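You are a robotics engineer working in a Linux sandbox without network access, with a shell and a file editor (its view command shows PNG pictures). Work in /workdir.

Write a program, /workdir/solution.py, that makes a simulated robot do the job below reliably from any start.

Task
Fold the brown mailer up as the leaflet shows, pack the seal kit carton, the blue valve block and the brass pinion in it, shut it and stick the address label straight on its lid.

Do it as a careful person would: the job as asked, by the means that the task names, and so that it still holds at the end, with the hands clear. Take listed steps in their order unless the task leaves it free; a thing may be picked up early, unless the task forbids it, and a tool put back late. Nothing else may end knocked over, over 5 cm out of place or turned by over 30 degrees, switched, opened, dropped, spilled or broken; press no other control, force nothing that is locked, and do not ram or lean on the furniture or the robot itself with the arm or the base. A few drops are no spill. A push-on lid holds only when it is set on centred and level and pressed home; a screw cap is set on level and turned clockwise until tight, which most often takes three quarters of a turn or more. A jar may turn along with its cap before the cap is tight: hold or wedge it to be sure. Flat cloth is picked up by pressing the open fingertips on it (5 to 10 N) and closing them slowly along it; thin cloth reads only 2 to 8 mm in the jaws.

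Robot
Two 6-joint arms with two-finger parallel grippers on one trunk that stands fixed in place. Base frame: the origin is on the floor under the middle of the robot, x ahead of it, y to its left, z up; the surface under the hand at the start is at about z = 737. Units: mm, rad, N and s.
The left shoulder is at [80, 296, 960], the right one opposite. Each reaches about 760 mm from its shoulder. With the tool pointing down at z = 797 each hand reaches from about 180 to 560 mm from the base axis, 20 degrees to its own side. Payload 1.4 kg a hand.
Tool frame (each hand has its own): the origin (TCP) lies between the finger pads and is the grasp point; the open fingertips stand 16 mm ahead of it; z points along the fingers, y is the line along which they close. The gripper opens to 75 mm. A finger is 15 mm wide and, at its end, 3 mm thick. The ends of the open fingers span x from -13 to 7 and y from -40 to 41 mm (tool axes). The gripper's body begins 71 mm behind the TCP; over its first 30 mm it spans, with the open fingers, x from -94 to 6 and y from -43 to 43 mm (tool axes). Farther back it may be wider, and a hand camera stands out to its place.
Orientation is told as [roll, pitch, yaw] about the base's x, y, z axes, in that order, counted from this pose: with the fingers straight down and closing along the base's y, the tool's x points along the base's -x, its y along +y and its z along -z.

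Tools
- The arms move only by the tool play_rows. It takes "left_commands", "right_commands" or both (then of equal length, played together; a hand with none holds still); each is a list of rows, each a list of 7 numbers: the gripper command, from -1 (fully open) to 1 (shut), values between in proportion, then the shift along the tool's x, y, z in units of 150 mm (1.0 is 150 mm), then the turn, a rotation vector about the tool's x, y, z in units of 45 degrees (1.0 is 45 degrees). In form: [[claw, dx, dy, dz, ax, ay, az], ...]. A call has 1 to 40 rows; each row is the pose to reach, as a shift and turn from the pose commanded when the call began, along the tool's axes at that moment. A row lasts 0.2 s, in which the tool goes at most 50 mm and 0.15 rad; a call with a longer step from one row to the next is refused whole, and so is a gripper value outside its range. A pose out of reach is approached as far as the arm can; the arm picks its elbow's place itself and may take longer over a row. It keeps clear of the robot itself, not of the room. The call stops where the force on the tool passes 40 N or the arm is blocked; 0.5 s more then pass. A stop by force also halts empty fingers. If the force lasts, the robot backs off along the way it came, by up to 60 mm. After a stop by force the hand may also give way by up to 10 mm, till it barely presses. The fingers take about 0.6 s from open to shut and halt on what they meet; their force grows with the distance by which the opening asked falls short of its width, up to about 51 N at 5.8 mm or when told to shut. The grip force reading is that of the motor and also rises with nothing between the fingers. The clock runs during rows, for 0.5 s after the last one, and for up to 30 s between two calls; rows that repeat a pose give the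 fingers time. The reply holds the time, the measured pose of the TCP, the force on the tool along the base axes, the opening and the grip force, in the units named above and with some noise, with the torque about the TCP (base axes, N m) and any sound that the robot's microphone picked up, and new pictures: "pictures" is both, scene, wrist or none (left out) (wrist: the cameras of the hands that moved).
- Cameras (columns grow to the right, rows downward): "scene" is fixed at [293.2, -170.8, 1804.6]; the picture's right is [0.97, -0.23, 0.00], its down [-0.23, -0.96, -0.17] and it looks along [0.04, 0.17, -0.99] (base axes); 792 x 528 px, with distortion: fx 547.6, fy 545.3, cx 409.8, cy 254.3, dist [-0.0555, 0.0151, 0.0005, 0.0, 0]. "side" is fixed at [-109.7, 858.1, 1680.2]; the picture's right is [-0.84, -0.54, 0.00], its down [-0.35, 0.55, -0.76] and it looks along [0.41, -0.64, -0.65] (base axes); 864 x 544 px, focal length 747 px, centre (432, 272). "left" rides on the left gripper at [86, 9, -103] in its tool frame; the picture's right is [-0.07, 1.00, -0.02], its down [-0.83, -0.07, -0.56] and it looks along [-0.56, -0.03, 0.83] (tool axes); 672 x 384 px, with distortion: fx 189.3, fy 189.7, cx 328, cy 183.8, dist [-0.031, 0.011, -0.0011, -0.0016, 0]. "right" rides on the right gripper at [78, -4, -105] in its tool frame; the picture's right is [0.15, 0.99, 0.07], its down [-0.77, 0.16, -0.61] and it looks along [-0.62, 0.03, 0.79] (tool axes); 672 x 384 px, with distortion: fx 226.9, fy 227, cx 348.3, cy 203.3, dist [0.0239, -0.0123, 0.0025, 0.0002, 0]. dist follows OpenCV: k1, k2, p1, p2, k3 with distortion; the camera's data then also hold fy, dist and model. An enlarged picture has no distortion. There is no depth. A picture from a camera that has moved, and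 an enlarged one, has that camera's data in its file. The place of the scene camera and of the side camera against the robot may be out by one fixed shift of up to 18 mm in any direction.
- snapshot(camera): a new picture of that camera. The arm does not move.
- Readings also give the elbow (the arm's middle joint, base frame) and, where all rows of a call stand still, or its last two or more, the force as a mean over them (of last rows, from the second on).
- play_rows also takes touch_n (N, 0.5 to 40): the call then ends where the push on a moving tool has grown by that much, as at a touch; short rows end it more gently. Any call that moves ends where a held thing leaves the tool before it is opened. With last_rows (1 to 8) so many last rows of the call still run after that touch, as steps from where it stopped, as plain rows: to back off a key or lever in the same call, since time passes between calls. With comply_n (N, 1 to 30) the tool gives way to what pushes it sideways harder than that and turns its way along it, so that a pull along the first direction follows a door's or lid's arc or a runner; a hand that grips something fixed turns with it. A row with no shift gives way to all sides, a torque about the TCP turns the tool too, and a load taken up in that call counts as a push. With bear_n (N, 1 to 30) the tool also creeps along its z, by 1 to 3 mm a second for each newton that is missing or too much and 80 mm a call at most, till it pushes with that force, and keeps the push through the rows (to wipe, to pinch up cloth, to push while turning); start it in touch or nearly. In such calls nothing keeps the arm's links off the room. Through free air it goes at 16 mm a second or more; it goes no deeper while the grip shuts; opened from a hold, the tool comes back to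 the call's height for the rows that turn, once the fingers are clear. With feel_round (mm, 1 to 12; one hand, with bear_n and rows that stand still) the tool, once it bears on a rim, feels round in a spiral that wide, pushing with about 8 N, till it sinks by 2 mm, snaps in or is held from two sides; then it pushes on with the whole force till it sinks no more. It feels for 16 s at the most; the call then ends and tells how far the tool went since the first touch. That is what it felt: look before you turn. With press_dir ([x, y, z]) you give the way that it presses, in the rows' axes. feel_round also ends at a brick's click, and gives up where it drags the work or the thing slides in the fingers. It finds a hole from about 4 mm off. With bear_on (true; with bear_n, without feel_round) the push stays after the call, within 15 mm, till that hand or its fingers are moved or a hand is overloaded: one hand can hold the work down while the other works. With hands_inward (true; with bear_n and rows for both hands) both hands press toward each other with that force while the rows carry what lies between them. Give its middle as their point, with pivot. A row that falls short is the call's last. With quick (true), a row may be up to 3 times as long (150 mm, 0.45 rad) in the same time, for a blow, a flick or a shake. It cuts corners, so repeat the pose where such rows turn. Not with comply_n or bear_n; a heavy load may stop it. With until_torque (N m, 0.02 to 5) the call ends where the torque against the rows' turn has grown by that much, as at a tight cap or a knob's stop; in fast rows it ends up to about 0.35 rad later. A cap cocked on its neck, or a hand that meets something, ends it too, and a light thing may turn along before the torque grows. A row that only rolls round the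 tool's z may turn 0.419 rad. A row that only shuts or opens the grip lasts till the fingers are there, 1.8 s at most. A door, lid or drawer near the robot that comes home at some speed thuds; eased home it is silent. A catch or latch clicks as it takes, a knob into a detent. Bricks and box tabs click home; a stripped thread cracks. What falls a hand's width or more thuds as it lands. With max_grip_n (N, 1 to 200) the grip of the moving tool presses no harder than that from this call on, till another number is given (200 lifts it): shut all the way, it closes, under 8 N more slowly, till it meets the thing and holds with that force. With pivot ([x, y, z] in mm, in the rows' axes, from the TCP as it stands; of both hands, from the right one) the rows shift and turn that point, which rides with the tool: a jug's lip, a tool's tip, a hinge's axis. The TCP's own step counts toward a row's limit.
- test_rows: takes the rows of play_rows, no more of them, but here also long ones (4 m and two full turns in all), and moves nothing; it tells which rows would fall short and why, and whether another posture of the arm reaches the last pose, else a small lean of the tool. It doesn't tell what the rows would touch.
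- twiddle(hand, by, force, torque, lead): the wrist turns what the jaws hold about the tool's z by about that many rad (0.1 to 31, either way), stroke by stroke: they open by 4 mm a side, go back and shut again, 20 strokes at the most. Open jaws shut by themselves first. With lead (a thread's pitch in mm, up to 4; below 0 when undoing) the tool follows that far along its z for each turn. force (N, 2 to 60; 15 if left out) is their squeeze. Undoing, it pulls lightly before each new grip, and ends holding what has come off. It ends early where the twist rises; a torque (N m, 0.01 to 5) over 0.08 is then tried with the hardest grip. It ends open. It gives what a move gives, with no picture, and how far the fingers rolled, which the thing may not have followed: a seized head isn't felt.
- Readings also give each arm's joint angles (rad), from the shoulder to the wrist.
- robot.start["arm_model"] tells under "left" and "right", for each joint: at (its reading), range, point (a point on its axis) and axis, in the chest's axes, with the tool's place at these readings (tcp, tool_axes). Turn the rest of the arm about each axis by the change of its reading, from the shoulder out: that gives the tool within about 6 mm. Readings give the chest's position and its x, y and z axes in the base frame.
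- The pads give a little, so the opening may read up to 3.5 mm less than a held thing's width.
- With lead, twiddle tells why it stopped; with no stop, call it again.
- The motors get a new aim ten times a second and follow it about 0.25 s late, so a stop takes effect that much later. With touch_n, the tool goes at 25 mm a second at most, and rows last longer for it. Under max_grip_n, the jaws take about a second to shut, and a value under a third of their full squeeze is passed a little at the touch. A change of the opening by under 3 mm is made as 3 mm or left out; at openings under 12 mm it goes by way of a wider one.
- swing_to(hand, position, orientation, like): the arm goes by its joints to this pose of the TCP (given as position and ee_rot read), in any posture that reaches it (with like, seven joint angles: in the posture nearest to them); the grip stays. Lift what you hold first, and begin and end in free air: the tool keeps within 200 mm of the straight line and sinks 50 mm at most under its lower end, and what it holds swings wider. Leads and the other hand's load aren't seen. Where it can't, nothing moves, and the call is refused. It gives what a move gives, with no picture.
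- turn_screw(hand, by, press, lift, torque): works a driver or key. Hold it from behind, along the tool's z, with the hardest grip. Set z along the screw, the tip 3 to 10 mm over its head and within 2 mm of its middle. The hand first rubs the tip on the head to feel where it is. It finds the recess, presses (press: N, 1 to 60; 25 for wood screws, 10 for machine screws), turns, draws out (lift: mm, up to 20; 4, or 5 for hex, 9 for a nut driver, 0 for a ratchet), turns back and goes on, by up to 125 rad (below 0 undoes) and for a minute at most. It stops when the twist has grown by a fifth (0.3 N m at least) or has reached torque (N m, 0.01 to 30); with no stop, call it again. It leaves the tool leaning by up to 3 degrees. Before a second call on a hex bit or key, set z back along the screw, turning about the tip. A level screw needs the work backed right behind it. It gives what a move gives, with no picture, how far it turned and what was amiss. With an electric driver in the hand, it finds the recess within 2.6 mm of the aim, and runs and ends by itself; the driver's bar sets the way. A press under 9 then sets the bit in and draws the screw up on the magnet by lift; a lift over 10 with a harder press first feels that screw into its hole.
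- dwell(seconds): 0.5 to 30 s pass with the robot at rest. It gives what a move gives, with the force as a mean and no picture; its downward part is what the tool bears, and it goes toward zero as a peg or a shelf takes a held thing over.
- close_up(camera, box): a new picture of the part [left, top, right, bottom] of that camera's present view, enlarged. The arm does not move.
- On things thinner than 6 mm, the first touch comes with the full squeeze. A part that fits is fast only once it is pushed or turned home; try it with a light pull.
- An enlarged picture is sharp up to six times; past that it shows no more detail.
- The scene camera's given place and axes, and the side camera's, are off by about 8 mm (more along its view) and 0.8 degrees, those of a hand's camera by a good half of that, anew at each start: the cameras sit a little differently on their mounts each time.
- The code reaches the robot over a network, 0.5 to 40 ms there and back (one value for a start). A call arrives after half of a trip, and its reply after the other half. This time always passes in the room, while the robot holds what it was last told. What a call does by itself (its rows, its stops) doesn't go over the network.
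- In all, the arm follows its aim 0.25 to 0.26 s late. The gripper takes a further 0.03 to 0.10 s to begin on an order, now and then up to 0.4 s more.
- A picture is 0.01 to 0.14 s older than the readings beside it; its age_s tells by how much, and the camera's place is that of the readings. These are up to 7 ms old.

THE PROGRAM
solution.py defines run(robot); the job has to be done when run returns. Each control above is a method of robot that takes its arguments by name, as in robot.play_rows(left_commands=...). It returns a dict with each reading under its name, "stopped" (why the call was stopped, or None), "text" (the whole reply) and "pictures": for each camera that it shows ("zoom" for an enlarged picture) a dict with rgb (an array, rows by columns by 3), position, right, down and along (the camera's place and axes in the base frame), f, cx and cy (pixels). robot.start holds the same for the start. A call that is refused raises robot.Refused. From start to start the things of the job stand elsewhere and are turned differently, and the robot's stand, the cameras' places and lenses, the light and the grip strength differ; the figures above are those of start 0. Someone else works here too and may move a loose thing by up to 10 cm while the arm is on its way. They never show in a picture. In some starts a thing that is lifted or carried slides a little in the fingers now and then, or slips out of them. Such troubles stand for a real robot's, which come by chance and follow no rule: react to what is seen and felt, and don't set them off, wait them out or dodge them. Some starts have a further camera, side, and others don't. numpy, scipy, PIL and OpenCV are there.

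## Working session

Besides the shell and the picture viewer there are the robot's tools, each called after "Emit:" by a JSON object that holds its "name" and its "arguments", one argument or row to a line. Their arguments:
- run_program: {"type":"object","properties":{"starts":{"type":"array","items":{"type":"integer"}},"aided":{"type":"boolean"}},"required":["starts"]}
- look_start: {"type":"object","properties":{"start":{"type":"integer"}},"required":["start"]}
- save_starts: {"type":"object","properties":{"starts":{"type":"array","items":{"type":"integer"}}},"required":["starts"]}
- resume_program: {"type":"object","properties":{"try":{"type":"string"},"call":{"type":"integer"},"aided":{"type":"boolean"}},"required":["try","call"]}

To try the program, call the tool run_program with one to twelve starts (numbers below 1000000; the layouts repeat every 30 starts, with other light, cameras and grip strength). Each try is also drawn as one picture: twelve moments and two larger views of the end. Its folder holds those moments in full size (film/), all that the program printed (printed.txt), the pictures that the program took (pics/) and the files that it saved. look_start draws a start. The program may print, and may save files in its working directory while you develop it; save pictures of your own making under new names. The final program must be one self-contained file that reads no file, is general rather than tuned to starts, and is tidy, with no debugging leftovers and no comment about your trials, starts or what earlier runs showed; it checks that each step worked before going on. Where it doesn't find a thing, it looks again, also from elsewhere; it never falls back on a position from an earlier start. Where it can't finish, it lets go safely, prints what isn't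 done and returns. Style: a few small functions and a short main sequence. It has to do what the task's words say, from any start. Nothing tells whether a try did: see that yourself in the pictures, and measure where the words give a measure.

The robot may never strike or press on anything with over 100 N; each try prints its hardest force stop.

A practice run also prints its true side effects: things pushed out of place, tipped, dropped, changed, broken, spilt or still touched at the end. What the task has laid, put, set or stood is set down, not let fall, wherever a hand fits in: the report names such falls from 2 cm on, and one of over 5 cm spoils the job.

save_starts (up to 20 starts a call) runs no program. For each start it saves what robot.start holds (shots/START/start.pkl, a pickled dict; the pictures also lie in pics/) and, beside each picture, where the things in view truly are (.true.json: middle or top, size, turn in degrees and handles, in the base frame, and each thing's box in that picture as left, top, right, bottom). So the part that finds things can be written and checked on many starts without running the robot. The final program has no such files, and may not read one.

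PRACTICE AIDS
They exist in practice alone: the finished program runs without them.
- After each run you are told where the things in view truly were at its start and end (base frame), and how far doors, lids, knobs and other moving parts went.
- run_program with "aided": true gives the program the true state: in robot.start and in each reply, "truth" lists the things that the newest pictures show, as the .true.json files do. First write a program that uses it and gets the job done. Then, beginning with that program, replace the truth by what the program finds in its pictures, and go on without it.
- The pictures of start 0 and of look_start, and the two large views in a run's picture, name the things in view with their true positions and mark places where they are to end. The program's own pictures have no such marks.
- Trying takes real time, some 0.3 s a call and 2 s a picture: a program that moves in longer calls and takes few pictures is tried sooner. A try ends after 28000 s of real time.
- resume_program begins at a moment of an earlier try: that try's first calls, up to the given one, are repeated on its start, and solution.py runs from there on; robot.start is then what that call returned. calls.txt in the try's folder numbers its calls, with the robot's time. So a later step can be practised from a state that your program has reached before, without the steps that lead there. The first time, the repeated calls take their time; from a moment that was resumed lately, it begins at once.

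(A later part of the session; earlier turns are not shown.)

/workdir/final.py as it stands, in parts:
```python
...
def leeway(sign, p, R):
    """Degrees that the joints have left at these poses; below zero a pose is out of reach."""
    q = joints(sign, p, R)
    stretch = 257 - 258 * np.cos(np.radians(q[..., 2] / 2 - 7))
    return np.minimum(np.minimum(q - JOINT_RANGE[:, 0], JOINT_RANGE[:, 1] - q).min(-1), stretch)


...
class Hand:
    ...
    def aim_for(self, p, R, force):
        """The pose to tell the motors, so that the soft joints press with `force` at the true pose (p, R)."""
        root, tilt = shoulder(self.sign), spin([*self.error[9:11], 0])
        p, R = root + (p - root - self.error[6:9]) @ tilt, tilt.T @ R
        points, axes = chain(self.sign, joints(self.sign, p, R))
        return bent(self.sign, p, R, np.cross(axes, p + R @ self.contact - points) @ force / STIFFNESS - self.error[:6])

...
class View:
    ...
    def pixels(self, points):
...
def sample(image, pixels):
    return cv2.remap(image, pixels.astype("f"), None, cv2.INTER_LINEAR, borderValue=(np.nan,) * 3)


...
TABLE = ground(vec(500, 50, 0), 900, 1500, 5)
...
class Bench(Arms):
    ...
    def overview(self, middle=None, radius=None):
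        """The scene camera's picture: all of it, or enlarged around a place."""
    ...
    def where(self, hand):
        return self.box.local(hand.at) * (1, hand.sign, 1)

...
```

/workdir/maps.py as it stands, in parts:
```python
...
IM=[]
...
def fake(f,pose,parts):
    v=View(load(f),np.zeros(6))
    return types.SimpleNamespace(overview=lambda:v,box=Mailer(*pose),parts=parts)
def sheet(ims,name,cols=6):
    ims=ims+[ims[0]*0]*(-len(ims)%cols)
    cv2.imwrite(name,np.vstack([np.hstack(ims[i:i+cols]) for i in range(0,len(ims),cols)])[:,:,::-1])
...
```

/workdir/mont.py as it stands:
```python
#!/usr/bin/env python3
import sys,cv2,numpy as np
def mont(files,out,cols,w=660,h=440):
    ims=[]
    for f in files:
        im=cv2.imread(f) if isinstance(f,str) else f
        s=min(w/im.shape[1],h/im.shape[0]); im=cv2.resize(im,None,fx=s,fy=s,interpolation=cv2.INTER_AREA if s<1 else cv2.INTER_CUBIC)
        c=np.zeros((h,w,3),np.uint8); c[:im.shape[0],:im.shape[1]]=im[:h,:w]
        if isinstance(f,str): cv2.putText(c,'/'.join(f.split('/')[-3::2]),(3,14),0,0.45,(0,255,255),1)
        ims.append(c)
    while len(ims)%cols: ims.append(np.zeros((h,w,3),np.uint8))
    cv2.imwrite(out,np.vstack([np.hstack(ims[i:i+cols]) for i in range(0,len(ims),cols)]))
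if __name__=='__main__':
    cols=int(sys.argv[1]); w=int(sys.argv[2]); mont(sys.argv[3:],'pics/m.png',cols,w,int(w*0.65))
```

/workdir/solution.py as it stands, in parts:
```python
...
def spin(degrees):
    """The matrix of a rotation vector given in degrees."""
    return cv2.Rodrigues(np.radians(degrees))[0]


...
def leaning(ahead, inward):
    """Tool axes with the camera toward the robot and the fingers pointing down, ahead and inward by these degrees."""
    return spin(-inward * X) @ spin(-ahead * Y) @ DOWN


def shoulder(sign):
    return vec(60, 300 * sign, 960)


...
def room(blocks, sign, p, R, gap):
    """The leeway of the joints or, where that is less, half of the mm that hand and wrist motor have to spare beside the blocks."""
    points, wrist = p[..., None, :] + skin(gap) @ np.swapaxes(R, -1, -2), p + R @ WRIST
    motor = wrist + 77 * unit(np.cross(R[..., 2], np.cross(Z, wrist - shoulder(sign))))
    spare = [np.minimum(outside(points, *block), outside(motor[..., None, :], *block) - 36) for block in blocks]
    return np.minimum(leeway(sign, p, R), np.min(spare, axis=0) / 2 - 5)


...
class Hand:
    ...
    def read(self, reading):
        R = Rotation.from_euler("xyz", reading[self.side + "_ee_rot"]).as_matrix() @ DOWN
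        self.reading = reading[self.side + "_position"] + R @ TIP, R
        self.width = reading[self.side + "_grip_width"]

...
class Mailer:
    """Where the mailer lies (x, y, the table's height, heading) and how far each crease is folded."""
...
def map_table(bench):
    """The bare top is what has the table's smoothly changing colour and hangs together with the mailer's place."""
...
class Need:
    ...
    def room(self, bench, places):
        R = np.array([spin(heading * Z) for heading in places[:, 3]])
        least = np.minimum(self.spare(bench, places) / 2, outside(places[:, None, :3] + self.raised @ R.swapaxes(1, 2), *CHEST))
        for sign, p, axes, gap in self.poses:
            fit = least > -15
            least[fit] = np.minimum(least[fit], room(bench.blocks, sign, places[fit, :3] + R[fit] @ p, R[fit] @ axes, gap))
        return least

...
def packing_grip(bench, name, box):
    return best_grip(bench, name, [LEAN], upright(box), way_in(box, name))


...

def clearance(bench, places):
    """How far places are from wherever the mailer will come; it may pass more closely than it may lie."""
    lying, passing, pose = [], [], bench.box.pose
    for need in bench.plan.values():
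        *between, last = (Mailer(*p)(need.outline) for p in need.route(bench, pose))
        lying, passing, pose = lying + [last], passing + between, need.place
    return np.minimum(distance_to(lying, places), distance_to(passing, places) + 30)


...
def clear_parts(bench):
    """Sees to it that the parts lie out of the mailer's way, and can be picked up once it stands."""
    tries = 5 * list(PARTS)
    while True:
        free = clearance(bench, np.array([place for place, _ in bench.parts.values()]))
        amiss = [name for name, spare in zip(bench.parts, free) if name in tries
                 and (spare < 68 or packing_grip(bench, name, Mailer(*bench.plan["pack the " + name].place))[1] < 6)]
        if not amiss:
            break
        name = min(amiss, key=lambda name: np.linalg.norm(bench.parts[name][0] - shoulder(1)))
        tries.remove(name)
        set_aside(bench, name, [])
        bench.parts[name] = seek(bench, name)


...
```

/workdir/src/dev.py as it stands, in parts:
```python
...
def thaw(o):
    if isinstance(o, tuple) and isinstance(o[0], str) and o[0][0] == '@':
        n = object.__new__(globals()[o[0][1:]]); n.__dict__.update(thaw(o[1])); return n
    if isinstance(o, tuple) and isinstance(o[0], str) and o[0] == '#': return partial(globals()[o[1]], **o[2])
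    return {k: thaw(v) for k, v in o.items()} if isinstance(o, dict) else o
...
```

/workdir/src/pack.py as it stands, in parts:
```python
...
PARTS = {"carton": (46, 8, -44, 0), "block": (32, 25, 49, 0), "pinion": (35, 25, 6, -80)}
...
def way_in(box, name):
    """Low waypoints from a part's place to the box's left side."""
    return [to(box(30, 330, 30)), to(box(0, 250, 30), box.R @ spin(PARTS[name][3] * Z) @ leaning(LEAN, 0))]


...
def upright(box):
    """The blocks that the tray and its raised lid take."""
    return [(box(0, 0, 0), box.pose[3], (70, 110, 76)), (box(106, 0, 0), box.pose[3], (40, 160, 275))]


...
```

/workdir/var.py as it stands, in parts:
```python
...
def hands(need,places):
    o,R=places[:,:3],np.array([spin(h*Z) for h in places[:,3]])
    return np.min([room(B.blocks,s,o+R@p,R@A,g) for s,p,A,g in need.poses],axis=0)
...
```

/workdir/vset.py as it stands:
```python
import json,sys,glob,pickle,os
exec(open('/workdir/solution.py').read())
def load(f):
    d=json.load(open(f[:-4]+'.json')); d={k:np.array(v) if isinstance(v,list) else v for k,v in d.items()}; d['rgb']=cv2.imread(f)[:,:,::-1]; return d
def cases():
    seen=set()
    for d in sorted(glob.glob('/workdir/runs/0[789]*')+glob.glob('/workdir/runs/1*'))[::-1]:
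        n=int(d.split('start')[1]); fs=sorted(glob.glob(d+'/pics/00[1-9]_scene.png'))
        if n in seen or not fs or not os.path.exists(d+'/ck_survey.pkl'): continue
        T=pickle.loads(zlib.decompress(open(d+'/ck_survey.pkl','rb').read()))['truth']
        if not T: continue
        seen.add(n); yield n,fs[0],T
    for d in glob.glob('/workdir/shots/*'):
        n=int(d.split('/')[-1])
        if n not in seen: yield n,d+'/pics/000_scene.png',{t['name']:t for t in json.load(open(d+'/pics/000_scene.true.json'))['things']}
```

View /workdir/pics/m.png

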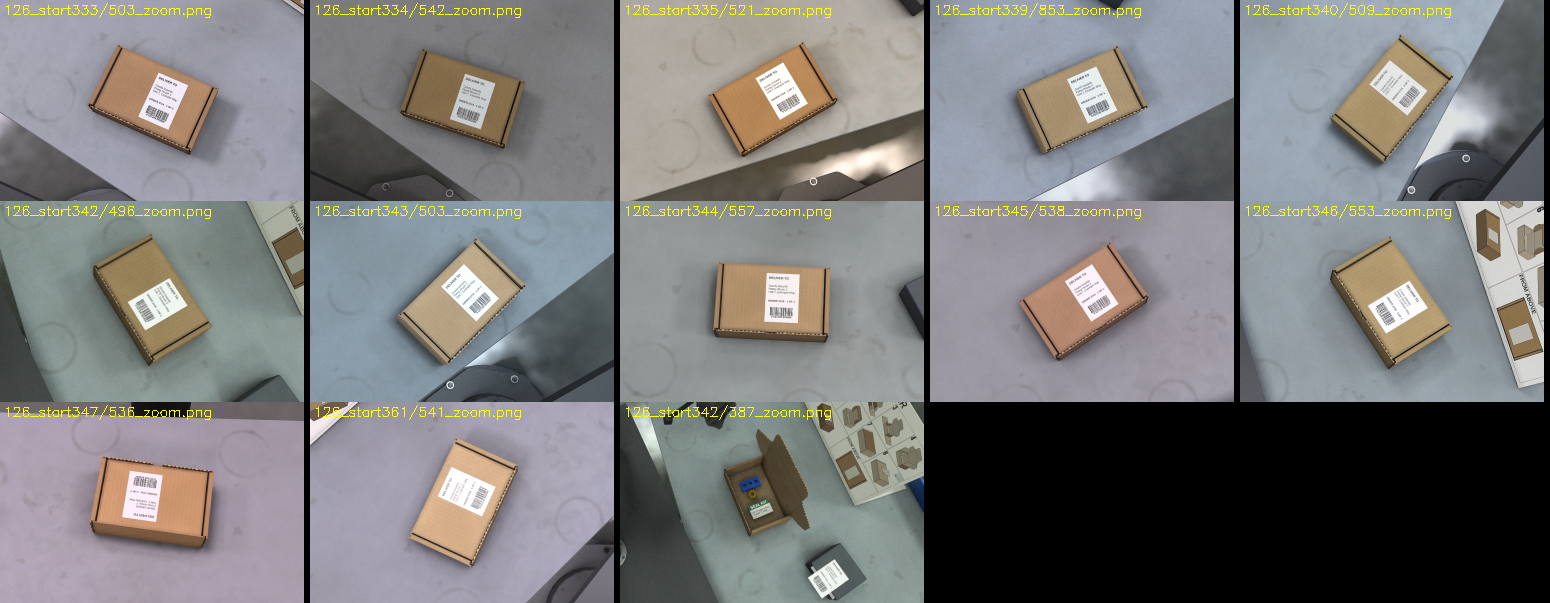

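```bash
cd /workdir && d=runs/126_start339/pics; ./mont.py 4 390 $d/041_scene.png $d/057_scene.png $d/066_scene.png $d/082_scene.png $d/097_scene.png $d/112_scene.png $d/140_scene.png $d/169_scene.png $d/204_scene.png $d/260_scene.png $d/357_scene.png $d/487_scene.png; sed -n 104,130p runs/126_start339/calls.txt | tr '\n' ';'; cat src/dev.py | head -120
```

```text
104 194.6 s play_rows;105 197.6 s play_rows;106 198.4 s play_rows;107 201.3 s play_rows;108 202.6 s play_rows;109 204.2 s swing_to;110 206.5 s swing_to;111 207.7 s play_rows;112 208.4 s play_rows;113 208.4 s snapshot;114 210.2 s play_rows;115 213.5 s play_rows;116 214.4 s play_rows;117 216.0 s play_rows;118 218.5 s play_rows;119 219.6 s play_rows;120 220.4 s play_rows;121 222.0 s swing_to;122 222.0 s snapshot;123 229.0 s swing_to;124 230.1 s play_rows;125 231.0 s play_rows;126 231.0 s snapshot;127 232.8 s play_rows;128 236.3 s play_rows;129 237.3 s play_rows;130 239.2 s play_rows;

import time, json, pickle, base64, zlib
np.set_printoptions(precision=1, suppress=True, linewidth=200)
RETRUE = True; TRUTH = {}; LAST = {}; CAMS = {}; NPIC = [0]; CALLS = [0]; REPLY = [None]; SOUNDS = []
def log(*a):
    with open('log.txt', 'a') as f: print(*a, file=f)
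def short(n): return ''.join(w[0] for w in n.replace('brown mailer ', '').split()).upper()
class Spy:
    def __init__(s, robot):
        s.robot, s.start, s.Refused = robot, robot.start, robot.Refused; s.see(robot.start)
    def see(s, r):
        TRUTH.update({t['name']: t for t in r.get('truth', [])})
        if 't' in r: REPLY[0] = r
        SOUNDS.extend(l for l in r.get('text', '').split('\n') if 'sound' in l.lower() or 'click' in l or 'thud' in l)
        return r
    def __getattr__(s, n):
        def call(**k):
            r = getattr(s.robot, n)(**k); CALLS[0] += 1
            return s.see(r)
        return call
def true_box():
    m = TRUTH['brown mailer']
    return Mailer(m['centre'][0], m['centre'][1], m['centre'][2] - 1.5, m['yaw'] + 90)
def state(A, tag=''):
    if isinstance(A, Rehearsal): return
    m = TRUTH.get('brown mailer', {})
    loc = A.box.local if A.box else (lambda p: p)
    f = lambda v: ','.join(f'{x:.0f}' for x in v)
    items = {h.side[0]: f"({f(loc(h.at))} e {f(loc(h.p)-loc(h.at))} w{h.width:.0f} F{','.join(f'{x:.1f}' for x in (h.force@A.box.R if A.box else h.force))} N{np.linalg.norm(REPLY[0][h.side+'_ft_force']):.0f})" for h in A.hands}
    for h in A.hands:
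        if np.abs(h.at - LAST.get(h.side, 0)).max() < 1.5 and np.abs(h.p - LAST.get(h.side + 'p', 0)).max() < .1: del items[h.side[0]]
        else: LAST[h.side] = h.at; LAST[h.side + 'p'] = h.p
    if m:
        now = np.r_[m['centre'], m['yaw'] + 90, m['tilt']]
        if np.abs(now - LAST.get('m', 0)).max() > 1.5: items['box'] = f(now); LAST['m'] = now
    for k in 'carton', 'block', 'pinion', 'label':
        if NAMES[k] in TRUTH:
            t = TRUTH[NAMES[k]]; now = np.r_[t['centre'], t['yaw'], t['tilt']]
            if np.abs(now - LAST.setdefault('@' + k, now)).max() > 1.5: p, h = gauge(now[:3], now[3]); items[k] = f(np.r_[loc(p), h - A.box.pose[3], now[4]]); LAST['@' + k] = now
    items.update({short(n): round(t['now']) for n, t in sorted(TRUTH.items()) if 'now' in t and abs(t['now'] - LAST.get(short(n), 0)) > 1.5})
    log(f"[{tag}] {REPLY[0].get('t'):.0f}", ' '.join(f'{k}={v}' for k, v in items.items()), *SOUNDS); SOUNDS.clear()
    LAST.update(items)
def proj(c, P):
    d = np.atleast_2d(P) - c['position']; z = d @ c['along']
    return np.c_[c['cx'] + c['f'] * (d @ c['right']) / z, c['cy'] + c['f'] * (d @ c['down']) / z]
def shot(A, tag='', p=(0, 0, 60), size=260, cam='side'):
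    if isinstance(A, Rehearsal): return
    p = A.box(p)
    if cam not in A.robot.start['pictures']: cam = 'scene'
    c = A.robot.start['pictures'][cam]; u = proj(c, p)[0]; r = size * c['f'] / ((p - c['position']) @ c['along']); H, W = c['rgb'].shape[:2]
    box = [int(max(0, u[0] - r)), int(max(0, u[1] - r * .63)), int(min(W, u[0] + r)), int(min(H, u[1] + r * .63))]
    rgb = A.robot.snapshot(camera=cam)['pictures'][cam]['rgb'] if cam in ('left', 'right') else A.robot.close_up(camera=cam, box=box)['pictures']['zoom']['rgb']
    save(rgb, tag)
def save(rgb, tag=''):
    im = np.ascontiguousarray(rgb[:, :, ::-1]); NPIC[0] += 1
    cv2.putText(im, tag, (5, 50), 0, 0.9, (0, 0, 255), 2)
    cv2.imwrite(f's{NPIC[0]:02d}.jpg', im)
def overlay(view, thing, tag=''):
    im = view.data['rgb'].copy()
    for c, _ in thing.faces():
        P = np.vstack([np.linspace(a, b, 12) for a, b in zip(c, np.roll(c, -1, 0))])
        cv2.polylines(im, [(view.pixels(P) * 16).astype(np.int32)], True, (255, 0, 0), 1, cv2.LINE_AA, 4)
    save(im, tag)
def freeze(o):
    if isinstance(o, (Mailer, Label, Need)): return ('@' + type(o).__name__, freeze(o.__dict__))
    if callable(o): return ('#', o.func.__name__, o.keywords) if isinstance(o, partial) else ('#', o.__name__, {})
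    return {k: freeze(v) for k, v in o.items()} if isinstance(o, dict) else o
def thaw(o):
    if isinstance(o, tuple) and isinstance(o[0], str) and o[0][0] == '@':
        n = object.__new__(globals()[o[0][1:]]); n.__dict__.update(thaw(o[1])); return n
    if isinstance(o, tuple) and isinstance(o[0], str) and o[0] == '#': return partial(globals()[o[1]], **o[2])
    return {k: thaw(v) for k, v in o.items()} if isinstance(o, dict) else o
NAMES = dict(mailer='brown mailer', label='address label', carton='seal kit carton', block='blue valve block', pinion='brass pinion')
GAUGE = []; NK = [0]
def gauge(p, h=0):
    if not GAUGE: return np.array(p, float), h
    T, E = Mailer(*GAUGE[0]), Mailer(*GAUGE[1]); return E(T.local(np.array(p))), h + E.pose[3] - T.pose[3]
def keep(A, *views):
    NK[0] += 1
    if 'DRY' not in globals(): pickle.dump(dict(views=[(v.data, v.hand and v.hand.side, v.reading) for v in views], err={h.side: h.error for h in A.hands}, se=A.scene_error, box=freeze(A.box), truth=TRUTH, gauge=GAUGE, parts=A.parts), open(f'k{NK[0]:02d}.pkl', 'wb'))
def spotted(A, name, score, place, heading, n):
    t = TRUTH.get(NAMES[name]); e = ''
    if t: p, h = gauge(t['centre'], t['yaw']); e = f"err {(place - p)[:2]} {(heading - h + 90) % 360 - 180 if name in ('label', 'mailer') else (heading - h + 90) % 180 - 90:.0f}"
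    log(f'  {name} {score:.2f} n{n} {place[:2].round()} {heading:.0f} {e}')
def located(A, view, count, box):
    e = ''
    if TRUTH: T = true_box(); e = f"err {(box.pose - np.append(*gauge(T.pose[:3], T.pose[3])))[[0, 1, 3]]}"
    log(f'  loc k{NK[0]} {count:.2f} {box.pose[[0, 1, 3]].round()} {e}', *(f'{short(k)}={v[0]:.0f}' for k, v in box.fold.items() if v % 90))
    if count < .7: overlay(view, box, f'k{NK[0]}')
def calibrated(A, count, n):
    if TRUTH: GAUGE[:] = true_box().pose, A.box.pose.copy()
    log('  cal', count, n, A.box.pose, TRUTH and GAUGE[1] - GAUGE[0], A.scene_error, *(h.error[:6] for h in A.hands))
def planned(A):
    out, last = [], None
    for n in A.plan.values():
        at = '(%.0f,%.0f,%.0f)' % tuple(n.place[[0, 1, 3]]); out += [at] * (at != last) + [n.note]; last = at
    log('plan', *out)
def verdict(A):
    if not TRUTH: return
    T = true_box(); L = TRUTH['address label']
    log('VERDICT label', T.local(np.array(L['centre'])), (L['yaw'] + 90 - T.pose[3] + 90) % 180 - 90, L['tilt'], 'lid', T.local(np.array(TRUTH.get('brown mailer lid', L)['centre'])), *(f"{short(n)}={t['now']:.0f}" for n, t in sorted(TRUTH.items()) if 'now' in t and abs(t['now'] - 90) > 3))
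def checkpoint(A, name):
    cams = {k: dict(c, rgb=c['rgb'].shape) for k, c in A.robot.start['pictures'].items()}
    rest = freeze({k: v for k, v in A.__dict__.items() if k not in ('robot', 'hands', 'left', 'right', 'heard')})
    open(f'ck_{name}.pkl', 'wb').write(zlib.compress(pickle.dumps(dict(call=CALLS[0], hands=[h.__dict__ for h in A.hands], rest=rest, cams=cams, truth=TRUTH, gauge=GAUGE))))
    log(f'== {name} call {CALLS[0]}')
def run(robot):
    import traceback
    robot = Spy(robot); A = Bench(robot); names = [n for n, _ in STAGES]; first = 0
    if RESUME:
        d = pickle.loads(zlib.decompress(base64.b64decode(RESUME[1]))); first = names.index(RESUME[0]); CALLS[0] = d['call']
        for h, s in zip(A.hands, d['hands']): h.__dict__.update(s)
        A.__dict__.update(thaw(d['rest'])); TRUTH.update(d['truth']); GAUGE[:] = d['gauge']
        robot.start = dict(robot.start, pictures={k: dict(c, rgb=np.zeros(c['rgb'], np.uint8)) for k, c in d['cams'].items()})
    try:
        for name, step in STAGES[first:]:
            checkpoint(A, name)
            if name == STOP: break
            step(A); state(A, name + ' done')
```

View /workdir/pics/m.png

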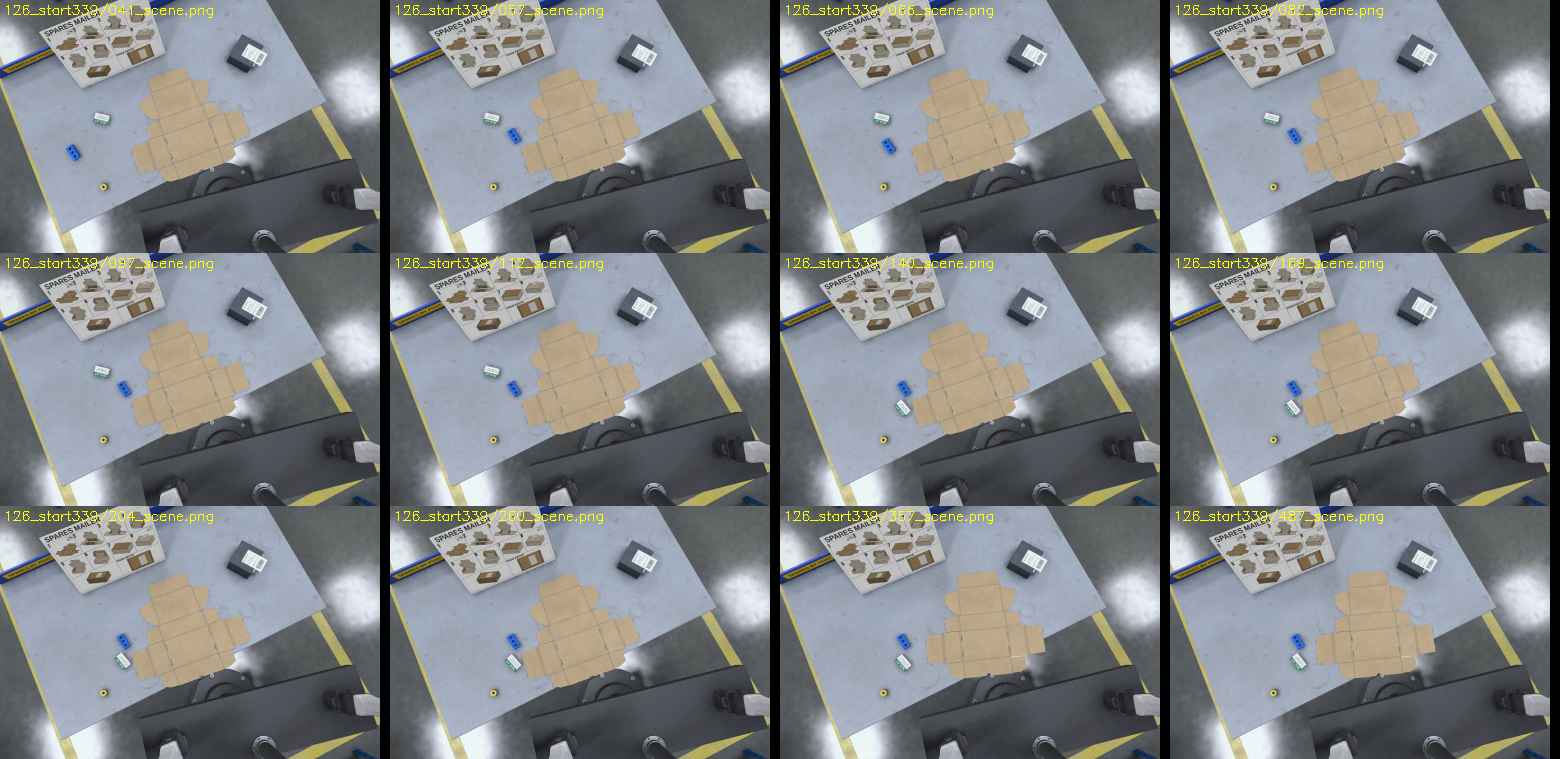

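```bash
cd /workdir && ls *.py exp | tr '\n' ' '; grep -l map_table *.py exp/*.py | head; cat runs/126_start339/pics/041_scene.json | head -c 700; ls shots | wc -l
```

```text
ba.py bends.py cal0.py cal1.py cams.py dry.py earlag.py ed.py feas.py feas2.py final.py fit0.py geo.py kin0.py labs.py lay.py lim.py mapdiff.py maps.py mapset.py mont.py off.py plans.py plans2.py rolls.py solution.py t.py t1.py t10.py t11.py t12.py t13.py t14.py t15.py t2.py t3.py t4.py t5.py t6.py t7.py t8.py t9.py tab.py var.py vset.py why.py  exp: a.py again.py b.py badear.py body.py c.py crowd.py d.py draw.py e1.py e10.py e2.py e3.py e4.py e5.py e6.py e7.py e8.py e9.py far.py fine.py g.py near.py peel.py spike.py t.py tab1.py tab2.py tight.py tr.py dry.py
final.py
maps.py
solution.py
{"position": [313.3, 210.1, 1865.7], "right": [-0.2404, -0.9707, 0.0], "down": [-0.9588, 0.2375, -0.1559], "along": [0.1513, -0.0375, -0.9878], "f": 531.5, "cx": 381.6, "cy": 252.0, "fy": 531.2, "dist": [-0.0034, 0.0146, 0.0008, -0.0, 0], "model": "radial", "age_s": 0.03}120
```

```bash
cd /workdir && cat maps.py mapset.py mapdiff.py; cat off.py | head -40
```

```text
import os,types; os.environ['OMP_NUM_THREADS']='1'
exec(open('/workdir/vset.py').read())
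IM=[]
def save(rgb,tag=''): IM.append(rgb)
def fake(f,pose,parts):
    v=View(load(f),np.zeros(6))
    return types.SimpleNamespace(overview=lambda:v,box=Mailer(*pose),parts=parts)
def sheet(ims,name,cols=6):
    ims=ims+[ims[0]*0]*(-len(ims)%cols)
    cv2.imwrite(name,np.vstack([np.hstack(ims[i:i+cols]) for i in range(0,len(ims),cols)])[:,:,::-1])
if __name__=='__main__':
    S=pickle.load(open('mapset.pkl','rb')); out=[]; F={}
    for n,f,pose,parts in S:
        B=fake(f,pose,parts); map_table(B); im=np.ascontiguousarray(IM[-1]); cv2.putText(im,str(n),(3,175),0,.5,(255,255,0),1); out.append(im); F[n]=B.free_top,im
    pickle.dump(F,open(sys.argv[1]+'.pkl','wb'))
    for k in range(0,len(out),54): sheet(out[k:k+54],f'pics/{sys.argv[1]}{k//54}.png')
import os; os.environ['OMP_NUM_THREADS']='1'
exec(open('/workdir/vset.py').read())
cv2.setNumThreads(1)
def one(a):
    n,f=a; v=View(load(f),np.zeros(6)); box=Mailer(380,0,740,0)
    T={t['name']:t for t in json.load(open(f'/workdir/shots/{n%30}/pics/000_scene.true.json'))['things']}['brown mailer']
    s,p,h=spot(v,box.pattern(),vec(*T['centre'][:2],740),120,120,T['yaw']+90+np.arange(-12,13,12))
    box=Mailer(*p,h); align([v],box,[(box.pose,(20,20,60,6))],10)
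    parts={k:spot(v,PATTERNS[k],vec(400,380,box.pose[2]),760,760)[1:] for k in PARTS}
    return n,f,box.pose,parts
if __name__=='__main__':
    fs={}
    for f in sorted(glob.glob('/workdir/runs/0[789]*/pics/003_scene.png')+glob.glob('/workdir/runs/1*/pics/003_scene.png')): fs[int(f.split('start')[1].split('/')[0])]=f
    from multiprocessing import Pool
    pickle.dump(Pool(2).map(one,sorted(fs.items(),key=lambda a:(a[0]%30,a[0]))),open('/workdir/mapset.pkl','wb'))
import pickle,numpy as np,cv2
A,B=(pickle.load(open(f'map{k}.pkl','rb')) for k in ('old','new'))
d={n:((A[n][0]>0)!=(B[n][0]>0))[:150,50:240].sum() for n in A}
top=sorted(d,key=d.get)[::-1][:12]; print([(n,d[n]) for n in top])
ims=[x for n in top for x in (A[n][1],B[n][1])]
cv2.imwrite('pics/m.png',np.vstack([np.hstack(ims[i:i+6]) for i in range(0,24,6)])[:,:,::-1])
print(sorted(((B[n][0]>0).sum(),n) for n in B)[:8])
"""offline helpers"""
import pickle,glob,json,sys,os
for n in 'kin motion model vision bench find fold pack shut label'.split():
    if os.path.exists(f'/workdir/src/{n}.py'): exec(compile(open(f'/workdir/src/{n}.py').read(),n,'exec'))
np.set_printoptions(precision=1,suppress=True,linewidth=200)
log=print
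def truth(n):
    T={}
    for f in glob.glob(f'/workdir/shots/{n%30}/pics/*.true.json'):
        for t in json.load(open(f))['things']: T[t['name']]=t
    return T
def scenes():
    for d in sorted(glob.glob('/workdir/runs/063*/d.pkl')):
        n=int(d.split('start')[1].split('/')[0]); yield f'p{n}',pickle.load(open(d,'rb'))['pic'],truth(n)
    for n in sorted(map(int,os.listdir("/workdir/shots"))): yield f's{n}',pickle.load(open(f'/workdir/shots/{n}/start.pkl','rb'))['pictures']['scene'],truth(n)
def sheet(ims,cols,out='/workdir/pics/m.png'):
    ims=[np.nan_to_num(i).clip(0,255).astype(np.uint8) for i in ims]
    while len(ims)%cols: ims.append(0*ims[0])
    cv2.imwrite(out,np.vstack([np.hstack(ims[i:i+cols]) for i in range(0,len(ims),cols)])[:,:,::-1])
def kept(f):
    d=pickle.load(open(f,'rb')); vs=[]
    for data,side,reading in d['views']:
        h=None
        if side:
            h=object.__new__(Hand); h.side=side; h.sign=1 if side=='left' else -1; h.error=d['err'][side]; h.reading=reading
        vs.append(View(data,h.error if h else d['se'],h))
    b=object.__new__(Mailer); b.__dict__.update(d['box'][1]); d['box']=b; d['views']=vs
    return d
def gauged(d,name):
    t=d['truth'][name]; T,E=Mailer(*d['gauge'][0]),Mailer(*d['gauge'][1]); return E(T.local(np.array(t['centre']))),t['yaw']+E.pose[3]-T.pose[3]
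def ck(run,stage):
    import zlib
    d=pickle.loads(zlib.decompress(open(f'/workdir/runs/{run}/ck_{stage}.pkl','rb').read())); H=[]
    for s in d['hands']: h=object.__new__(Hand); h.__dict__.update(s); H.append(h)
    return H,d['rest']
```

View /workdir/pics/m.png

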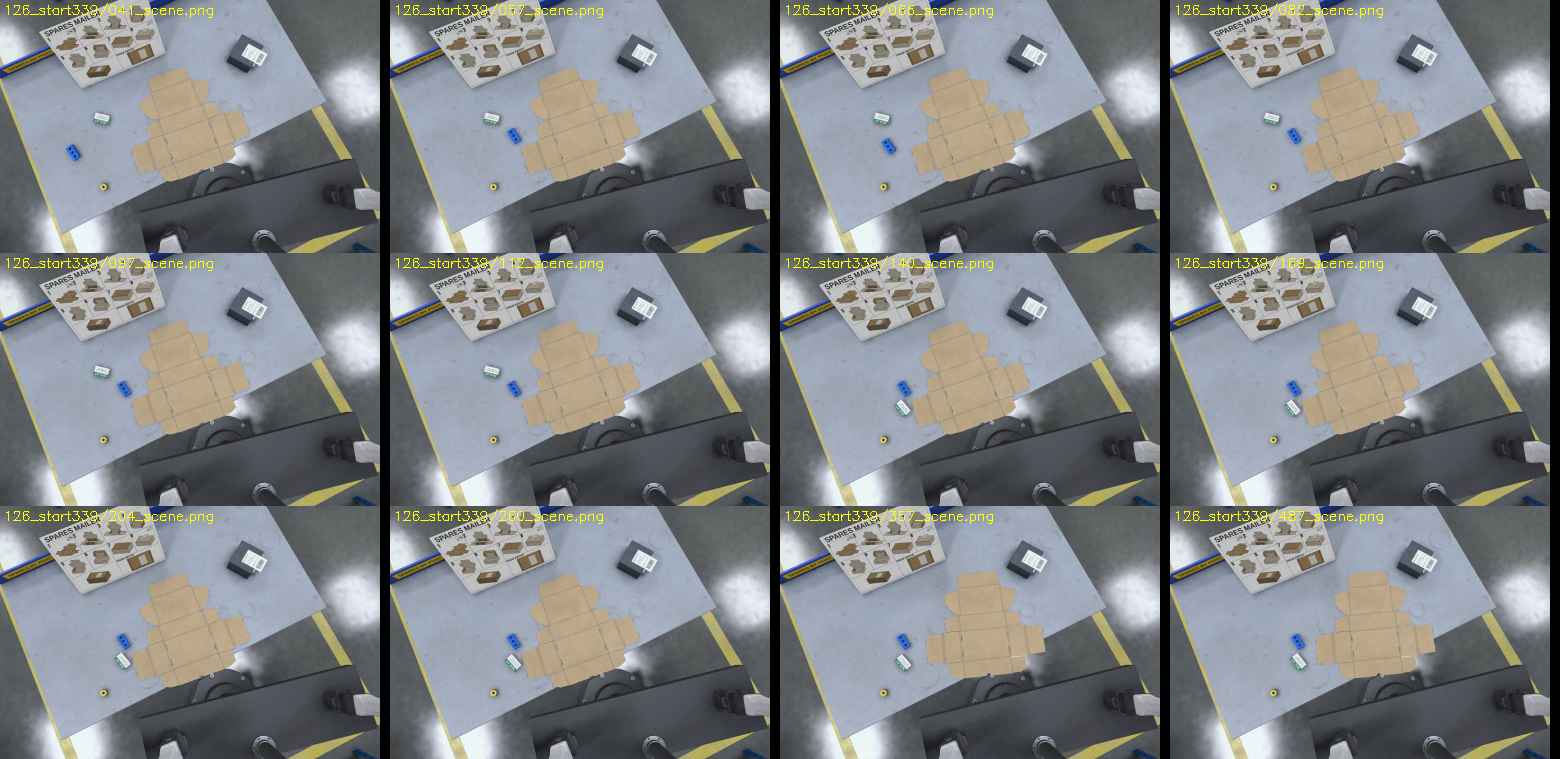

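```bash
cd /workdir && sed -i 's/^__name__=main/__name__=main; one.__module__=main/' m2.py && time python3 m2.py
```

```text
206Traceback (most recent call last):
  File "/workdir/m2.py", line 13, in <module>
    B=fake(f,pose,parts); map_table(B); im=np.ascontiguousarray(IM[-1]); cv2.putText(im,str(n),(3,175),0,.5,(255,255,0),1); out.append(im)
                                                                ~~^^^^
IndexError: list index out of range

real	9m4.009s
user	16m58.400s
sys	0m3.434s
```

```bash
cd /workdir; cmp solution.py old/solution_125_final.py && echo "solution = final 125"; cat > m3.py <<'E'
main=__name__; __name__='x'
exec(open('maps.py').read())
S=pickle.load(open('mapset.pkl','rb')); print(len(S)); out=[]
for n,f,pose,parts in S:
    if n%30==9:
        B=fake(f,pose,parts); map_table(B); im=np.ascontiguousarray(IM[-1]); cv2.putText(im,str(n),(3,175),0,.5,(255,255,0),1); out.append(im)
sheet(out,'pics/m9.png',4)
E
time python3 m3.py
```

```text
solution = final 125
206Traceback (most recent call last):
  File "/workdir/m3.py", line 6, in <module>
    B=fake(f,pose,parts); map_table(B); im=np.ascontiguousarray(IM[-1]); cv2.putText(im,str(n),(3,175),0,.5,(255,255,0),1); out.append(im)
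                                                                ~~^^^^
IndexError: list index out of range

real	0m1.094s
user	0m0.610s
sys	0m0.172s
```

```bash
cd /workdir && cat > m3.py <<'E'
main=__name__; __name__='x'
exec(open('maps.py').read())
def drawn(B,n):
    v=B.overview(); rgb=sample(v.rgb,v.pixels(TABLE+B.box.pose[2]*Z))
    im=np.ascontiguousarray(np.nan_to_num(np.where((abs(B.free_top)<6)[...,None],(255,0,0),rgb))[::-1,::-1].astype(np.uint8)); cv2.putText(im,str(n),(3,175),0,.5,(255,255,0),1); return im
S=pickle.load(open('mapset.pkl','rb')); out=[]
if main=='__main__':
    for n,f,pose,parts in S:
        if n%30==9:
            B=fake(f,pose,parts); map_table(B); out.append(drawn(B,n))
            if n==339:
                print(pose,parts)
                B=fake(f.replace('003_','041_'),pose,parts); map_table(B); out.append(drawn(B,'339b'))
    sheet(out,'pics/m9.png',4)
E
time python3 m3.py
```

```text
[389.45115877 155.50538079 738.23761316   5.8320007 ] {'carton': (array([579.        , 515.5       , 738.23761316]), np.int64(64)), 'block': (array([464.5       , 666.        , 738.23761316]), np.int64(24)), 'pinion': (array([289.5       , 564.5       , 738.23761316]), np.int64(20))}
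real	0m1.791s
user	0m1.445s
sys	0m0.162s
```

View /workdir/pics/m9.png

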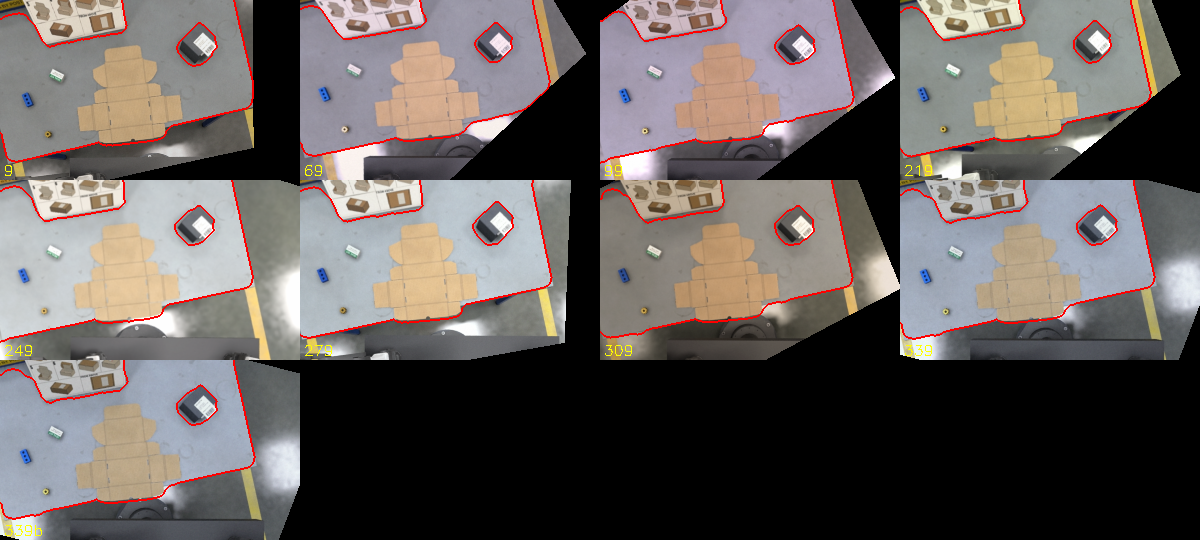

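```bash
cd /workdir && grep -n "DEV" src/pack.py | cut -c1-220; ./mk stop=front >/dev/null; wc -l solution.py
```

```text
53:    spotted(bench, name, score, now, turn, -1); keep(bench, view)  #DEV
62:    state(bench, 'grip')  #DEV
72:    state(bench, 'down')  #DEV
119:    log('draw', name, place[:2].round(), round(bench.parts[name][1]), 'hook', (hook - place)[:2].round(), 'way', way[:2].round(), 'room', round(spare), 'lean', round(np.degrees(np.arccos(-R[2, 2]))), 'inland', bench.
123:    state(bench, 'press'); shot(bench, 'far', bench.box.local(place), 150)  #DEV
125:    state(bench, 'drawn')  #DEV
138:    log('aside', name, places[best], free[best].round())  #DEV
1924 solution.py
```

```bash
cd /workdir && wc -l solution.py && grep -n "^STOP\|^RESUME" solution.py | cut -c1-100
```

```text
1924 solution.py
1923:RESUME=None
1924:STOP='front'
```

Emit:
{"name": "run_program", "arguments": {
  "starts": [339],
  "aided": true
}}

```text
start 339: the program ran to its end; ended at 667 s after 389 calls; force stops 0; side effects: none; picture: runs/127_start339/film.png
truly, at the start (base frame, mm): brown mailer middle [391.0, 168.0, 736.0], turned -84.0 degrees; seal kit carton middle [582.0, 532.0, 742.0], turned 62.0 degrees; brown mailer inside top [395.0, 168.0, 737.0], turned -84.0 degrees; blue valve block middle [465.0, 682.0, 742.0], turned -157.0 degrees; brass pinion middle [289.0, 579.0, 742.0], turned 176.0 degrees; address label middle [687.0, -192.0, 809.0], turned -45.0 degrees; brown mailer right front ear middle [304.0, 23.0, 736.0], turned to -0.0 degrees (shut 90.0, open 0.0); brown mailer front wall middle [289.0, 157.0, 736.0], turned to 0.0 degrees (shut 90.0, open 0.0); brown mailer right outer wall middle [406.0, 24.0, 736.0], turned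 to -0.0 degrees (shut 90.0, open 0.0); brown mailer right wall top middle [410.0, -16.0, 736.0], turned to 0.0 degrees (shut 90.0, open 0.0); brown mailer right inner wall middle [414.0, -55.0, 736.0], turned to 0.0 degrees (shut 90.0, open 0.0); brown mailer right back ear middle [506.0, 44.0, 736.0], turned to 0.0 degrees (shut 90.0, open 0.0); brown mailer left front ear middle [276.0, 292.0, 736.0], turned to -0.0 degrees (shut 90.0, open 0.0); brown mailer back wall middle [494.0, 179.0, 736.0], turned to -0.0 degrees (shut 90.0, open 0.0); brown mailer left inner wall middle [368.0, 391.0, 736.0], turned to 0.0 degrees (shut 90.0, open 0.0); brown mailer left outer wall middle [376.0, 312.0, 736.0], turned to 0.0 degrees (shut 90.0, open 0.0)
truly, at the end (base frame, mm): brown mailer middle [389.0, 101.0, 736.0], turned -98.0 degrees; seal kit carton middle [392.0, 449.0, 742.0], turned 26.0 degrees; brown mailer inside top [393.0, 101.0, 737.0], turned -98.0 degrees; blue valve block middle [480.0, 435.0, 742.0], turned -162.0 degrees; brass pinion middle [289.0, 579.0, 742.0], turned 176.0 degrees; address label middle [687.0, -192.0, 809.0], turned -45.0 degrees
truly, parts that move: brown mailer right front ear turns from 90 (shut) to 0 (open) degrees: -0 at the start, -0 to -0 on the way, 0 at the end; brown mailer front wall turns from 90 (shut) to 0 (open) degrees: 0 at the start, 0 to 0 on the way, 0 at the end; brown mailer right outer wall turns from 90 (shut) to 0 (open) degrees: -0 at the start, -0 to -0 on the way, -0 at the end; brown mailer right wall top turns from 90 (shut) to 0 (open) degrees: 0 at the start, 0 to 0.1 on the way, 0.1 at the end; brown mailer right inner wall turns from 90 (shut) to 0 (open) degrees: 0 at the start, 0 to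 0 on the way, 0 at the end; brown mailer right back ear turns from 90 (shut) to 0 (open) degrees: 0 at the start, 0 to 0 on the way, 0 at the end; brown mailer left front ear turns from 90 (shut) to 0 (open) degrees: -0 at the start, -0 to -0 on the way, 0 at the end; brown mailer back wall turns from 90 (shut) to 0 (open) degrees: -0 at the start, -0 to -0 on the way, -0 at the end
```

```bash
cd /workdir; cp old/solution_125_final.py solution.py; grep -E "aside|plan|cal |draw|FAIL|retry" runs/127_start339/log.txt | cut -c1-260 | uniq -c | head -24
cat > m4.py <<'E'
exec(open('off.py').read())
import zlib,types
src=open('src/dev.py').read(); exec(src[src.index('def thaw'):src.index('NAMES =')])
def load_bench(run,stage):
    d=pickle.loads(zlib.decompress(open(f'{run}/ck_{stage}.pkl','rb').read())); B=object.__new__(Bench); B.hands=[]
    for s in d['hands']: h=object.__new__(Hand); h.__dict__.update(s); B.hands.append(h)
    B.left,B.right=B.hands; B.__dict__.update(thaw(d['rest'])); return B
if __name__=='__main__':
    B=load_bench('runs/127_start339','front')
    for n,(p,h) in B.parts.items(): print(n,p,h,clearance(B,p[None]),packing_grip(B,n,Mailer(*B.plan['pack the '+n].place))[1])
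    places=np.array([(x,y,B.box.pose[2]) for x in range(560,239,-40) for y in range(640,359,-40)])
    turns=np.array([spin(t*Z) for t in np.degrees(np.arctan2(*(places-shoulder(1)).T[1::-1]))])
    np.set_printoptions(precision=0)
    print('clearance'); print(clearance(B,places).reshape(9,-1).astype(int))
    for lean in 30,40: print(lean); print(np.hstack([(8*room(B.blocks,1,places+up*Z,turns@leaning(lean,0),75)).reshape(9,-1).astype(int) for up in (0,110)]))
E
python3 m4.py
```

```text
      1   cal 3824 13 [377.7 168.1 739.2   6. ] [-13.3   0.1   4.7   0. ] [-12.9  11.7   0.8   0.   -0.1   0.2] [ 0.2  0.8  1.3  3.9 -0.5 -1.4] [ 0.1 -0.2  0.6  0.5  1.2  3. ]
      1 plan (380,100,-10) 16b 13a 16 17 10 16 8a (450,-20,-5) 31 26 32 32 9 (450,-20,10) 8 18
      4 aside block [470.  450.  739.2] 89.0
      5 aside carton [380.  470.  739.2] 84.0
      1   cal 3705 14 [377.5 103.2 737.5  -8.1] [-11.5   2.2   3.   -0.1] [-14.4  11.9  -2.3   0.1  -0.2   0.1] [ 0.6  0.6  0.6  4.9 -0.6 -1. ] [-0.3  0.2  0.7  0.1  1.4  2.7]
      5 aside carton [380.  450.  737.5] 87.0
      5 aside block [470.  440.  737.5] 85.0
carton [380.  448.  737.5] 24 [84.7] 5.359933117480924
block [469.5 434.5 737.5] 20 [86.6] 5.359933117480924
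pinion [279.5 578.  737.5] 20 [232.9] 20.46666339542149
clearance
[[305 267 229 192 156 124  96  78]
 [297 258 218 179 140 103  67  41]
 [290 251 211 172 133  93  54  15]
 [283 244 205 165 126  86  47   8]
 [277 237 198 158 119  79  40   3]
 [276 236 196 156 117  77  38   4]
 [281 242 203 164 126  90  59  43]
 [291 253 216 179 145 115  92  78]
 [305 269 234 201 172 147 129  93]]
30
[[  82  168  245  314  373  422  459  484   16   99  174  240  296  343  378  402]
 [ 212  303  385  459  523  575  555  539  141  229  308  378  438  488  522  528]
 [ 338  434  523  564  522  489  463  447  262  355  438  513  533  544  521  505]
 [ 459  562  530  480  438  404  379  361  378  475  530  521  497  464  439  423]
 [ 454  428  402  376  350  326  299  281  454  428  402  376  350  328  310  299]
 [ 364  294  265  235  205  178  156  141  364  294  265  235  205  178  168  168]
 [ 274  200  134  100   66   32    3  -16  274  200  168  156  136  136  136  136]
 [ 248  122   34  -25  -65 -106 -143 -171  248  166  136  136  126   85   48   20]
 [ 222   77  -22 -132 -185 -234 -271 -271  222  140  136  126   74  -21  -91 -131]]
40
[[ 246  332  410  479  538  572  550  535  193  276  351  418  475  521  557  577]
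 [ 376  467  550  550  512  481  458  443  319  407  486  557  554  524  501  486]
 [ 502  565  512  466  427  396  373  357  441  533  554  509  471  441  418  403]
 [ 550  489  435  388  349  317  293  276  557  531  478  433  396  365  343  327]
 [ 429  402  365  317  276  243  217  199  429  402  374  346  319  295  273  257]
 [ 337  269  238  206  175  146  122  106  337  269  238  206  175  146  122  106]
 [ 249  173  109   73   36    1  -29  -50  249  173  109   73   51   51   43   32]
 [ 218  101    7  -50  -93 -136 -176 -202  218  101   51   32   32   32   15  -14]
 [ 191   47  -42 -160 -207 -259 -261 -261  191   51   32   32   32  -43 -111 -151]]
```

```bash
cd /workdir && cat > m5.py <<'E'
__name__='x'; exec(open('m4.py').read())
def parts_of(B,name):
    box=Mailer(*B.plan['pack the '+name].place); p,R=way_in(box,name)[-1][:2]; out=[]
    for q in (p,R),B.left.aim_for(p,R,0*X):
        out.append([leeway(1,*q)]+[room([b],1,*q,75) for b in B.blocks+upright(box)])
    return box.pose,np.array(out)
B=load_bench('runs/127_start339','front')
for n in PARTS: print(n,*parts_of(B,n),sep='\n')
res=[]
for f in sorted(glob.glob('runs/1[012]*/ck_front.pkl')):
    try:
        B=load_bench(os.path.dirname(f),'front'); res.append((round(float(min(parts_of(B,n)[1].min() for n in PARTS)),1),f.split('/')[1]))
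    except Exception as e: pass
print(len(res),sorted(res)[:14])
E
python3 m5.py; grep -n -A8 "^def best_grip" src/pack.py | tail -n 3
```

```text
carton
[450.  -20.  739.2  -5. ]
[[55.2 55.2 55.2 55.2 55.2 33.2  8.2]
 [53.1 53.1 53.1 53.1 53.1 29.5  5.4]]
block
[450.  -20.  739.2  -5. ]
[[55.2 55.2 55.2 55.2 55.2 33.2  8.2]
 [53.1 53.1 53.1 53.1 53.1 29.5  5.4]]
pinion
[450.  -20.  739.2  -5. ]
[[36.4 36.4 36.4 36.4 36.4 36.4 24. ]
 [35.6 35.6 35.6 35.6 35.6 35.6 20.5]]
45 [(5.3, '102_start249'), (5.4, '101_start204'), (5.4, '107_start249'), (5.4, '127_start339'), (5.6, '107_start257'), (5.8, '101_start234'), (6.1, '107_start253'), (6.2, '102_start234'), (6.3, '102_start268'), (6.4, '102_start250'), (6.4, '124_start370'), (7.0, '107_start258'), (7.3, '112_start285'), (7.5, '102_start244')]
22-    if not grips:
23-        return None, 0
24-    return bench.easiest(bench.left, grips, lambda R: [to(bench.above(bench.left, place + 70 * Z), R, 75), to(place + 70 * Z), to(place), *onward], 25, bench.blocks + blocks)
```

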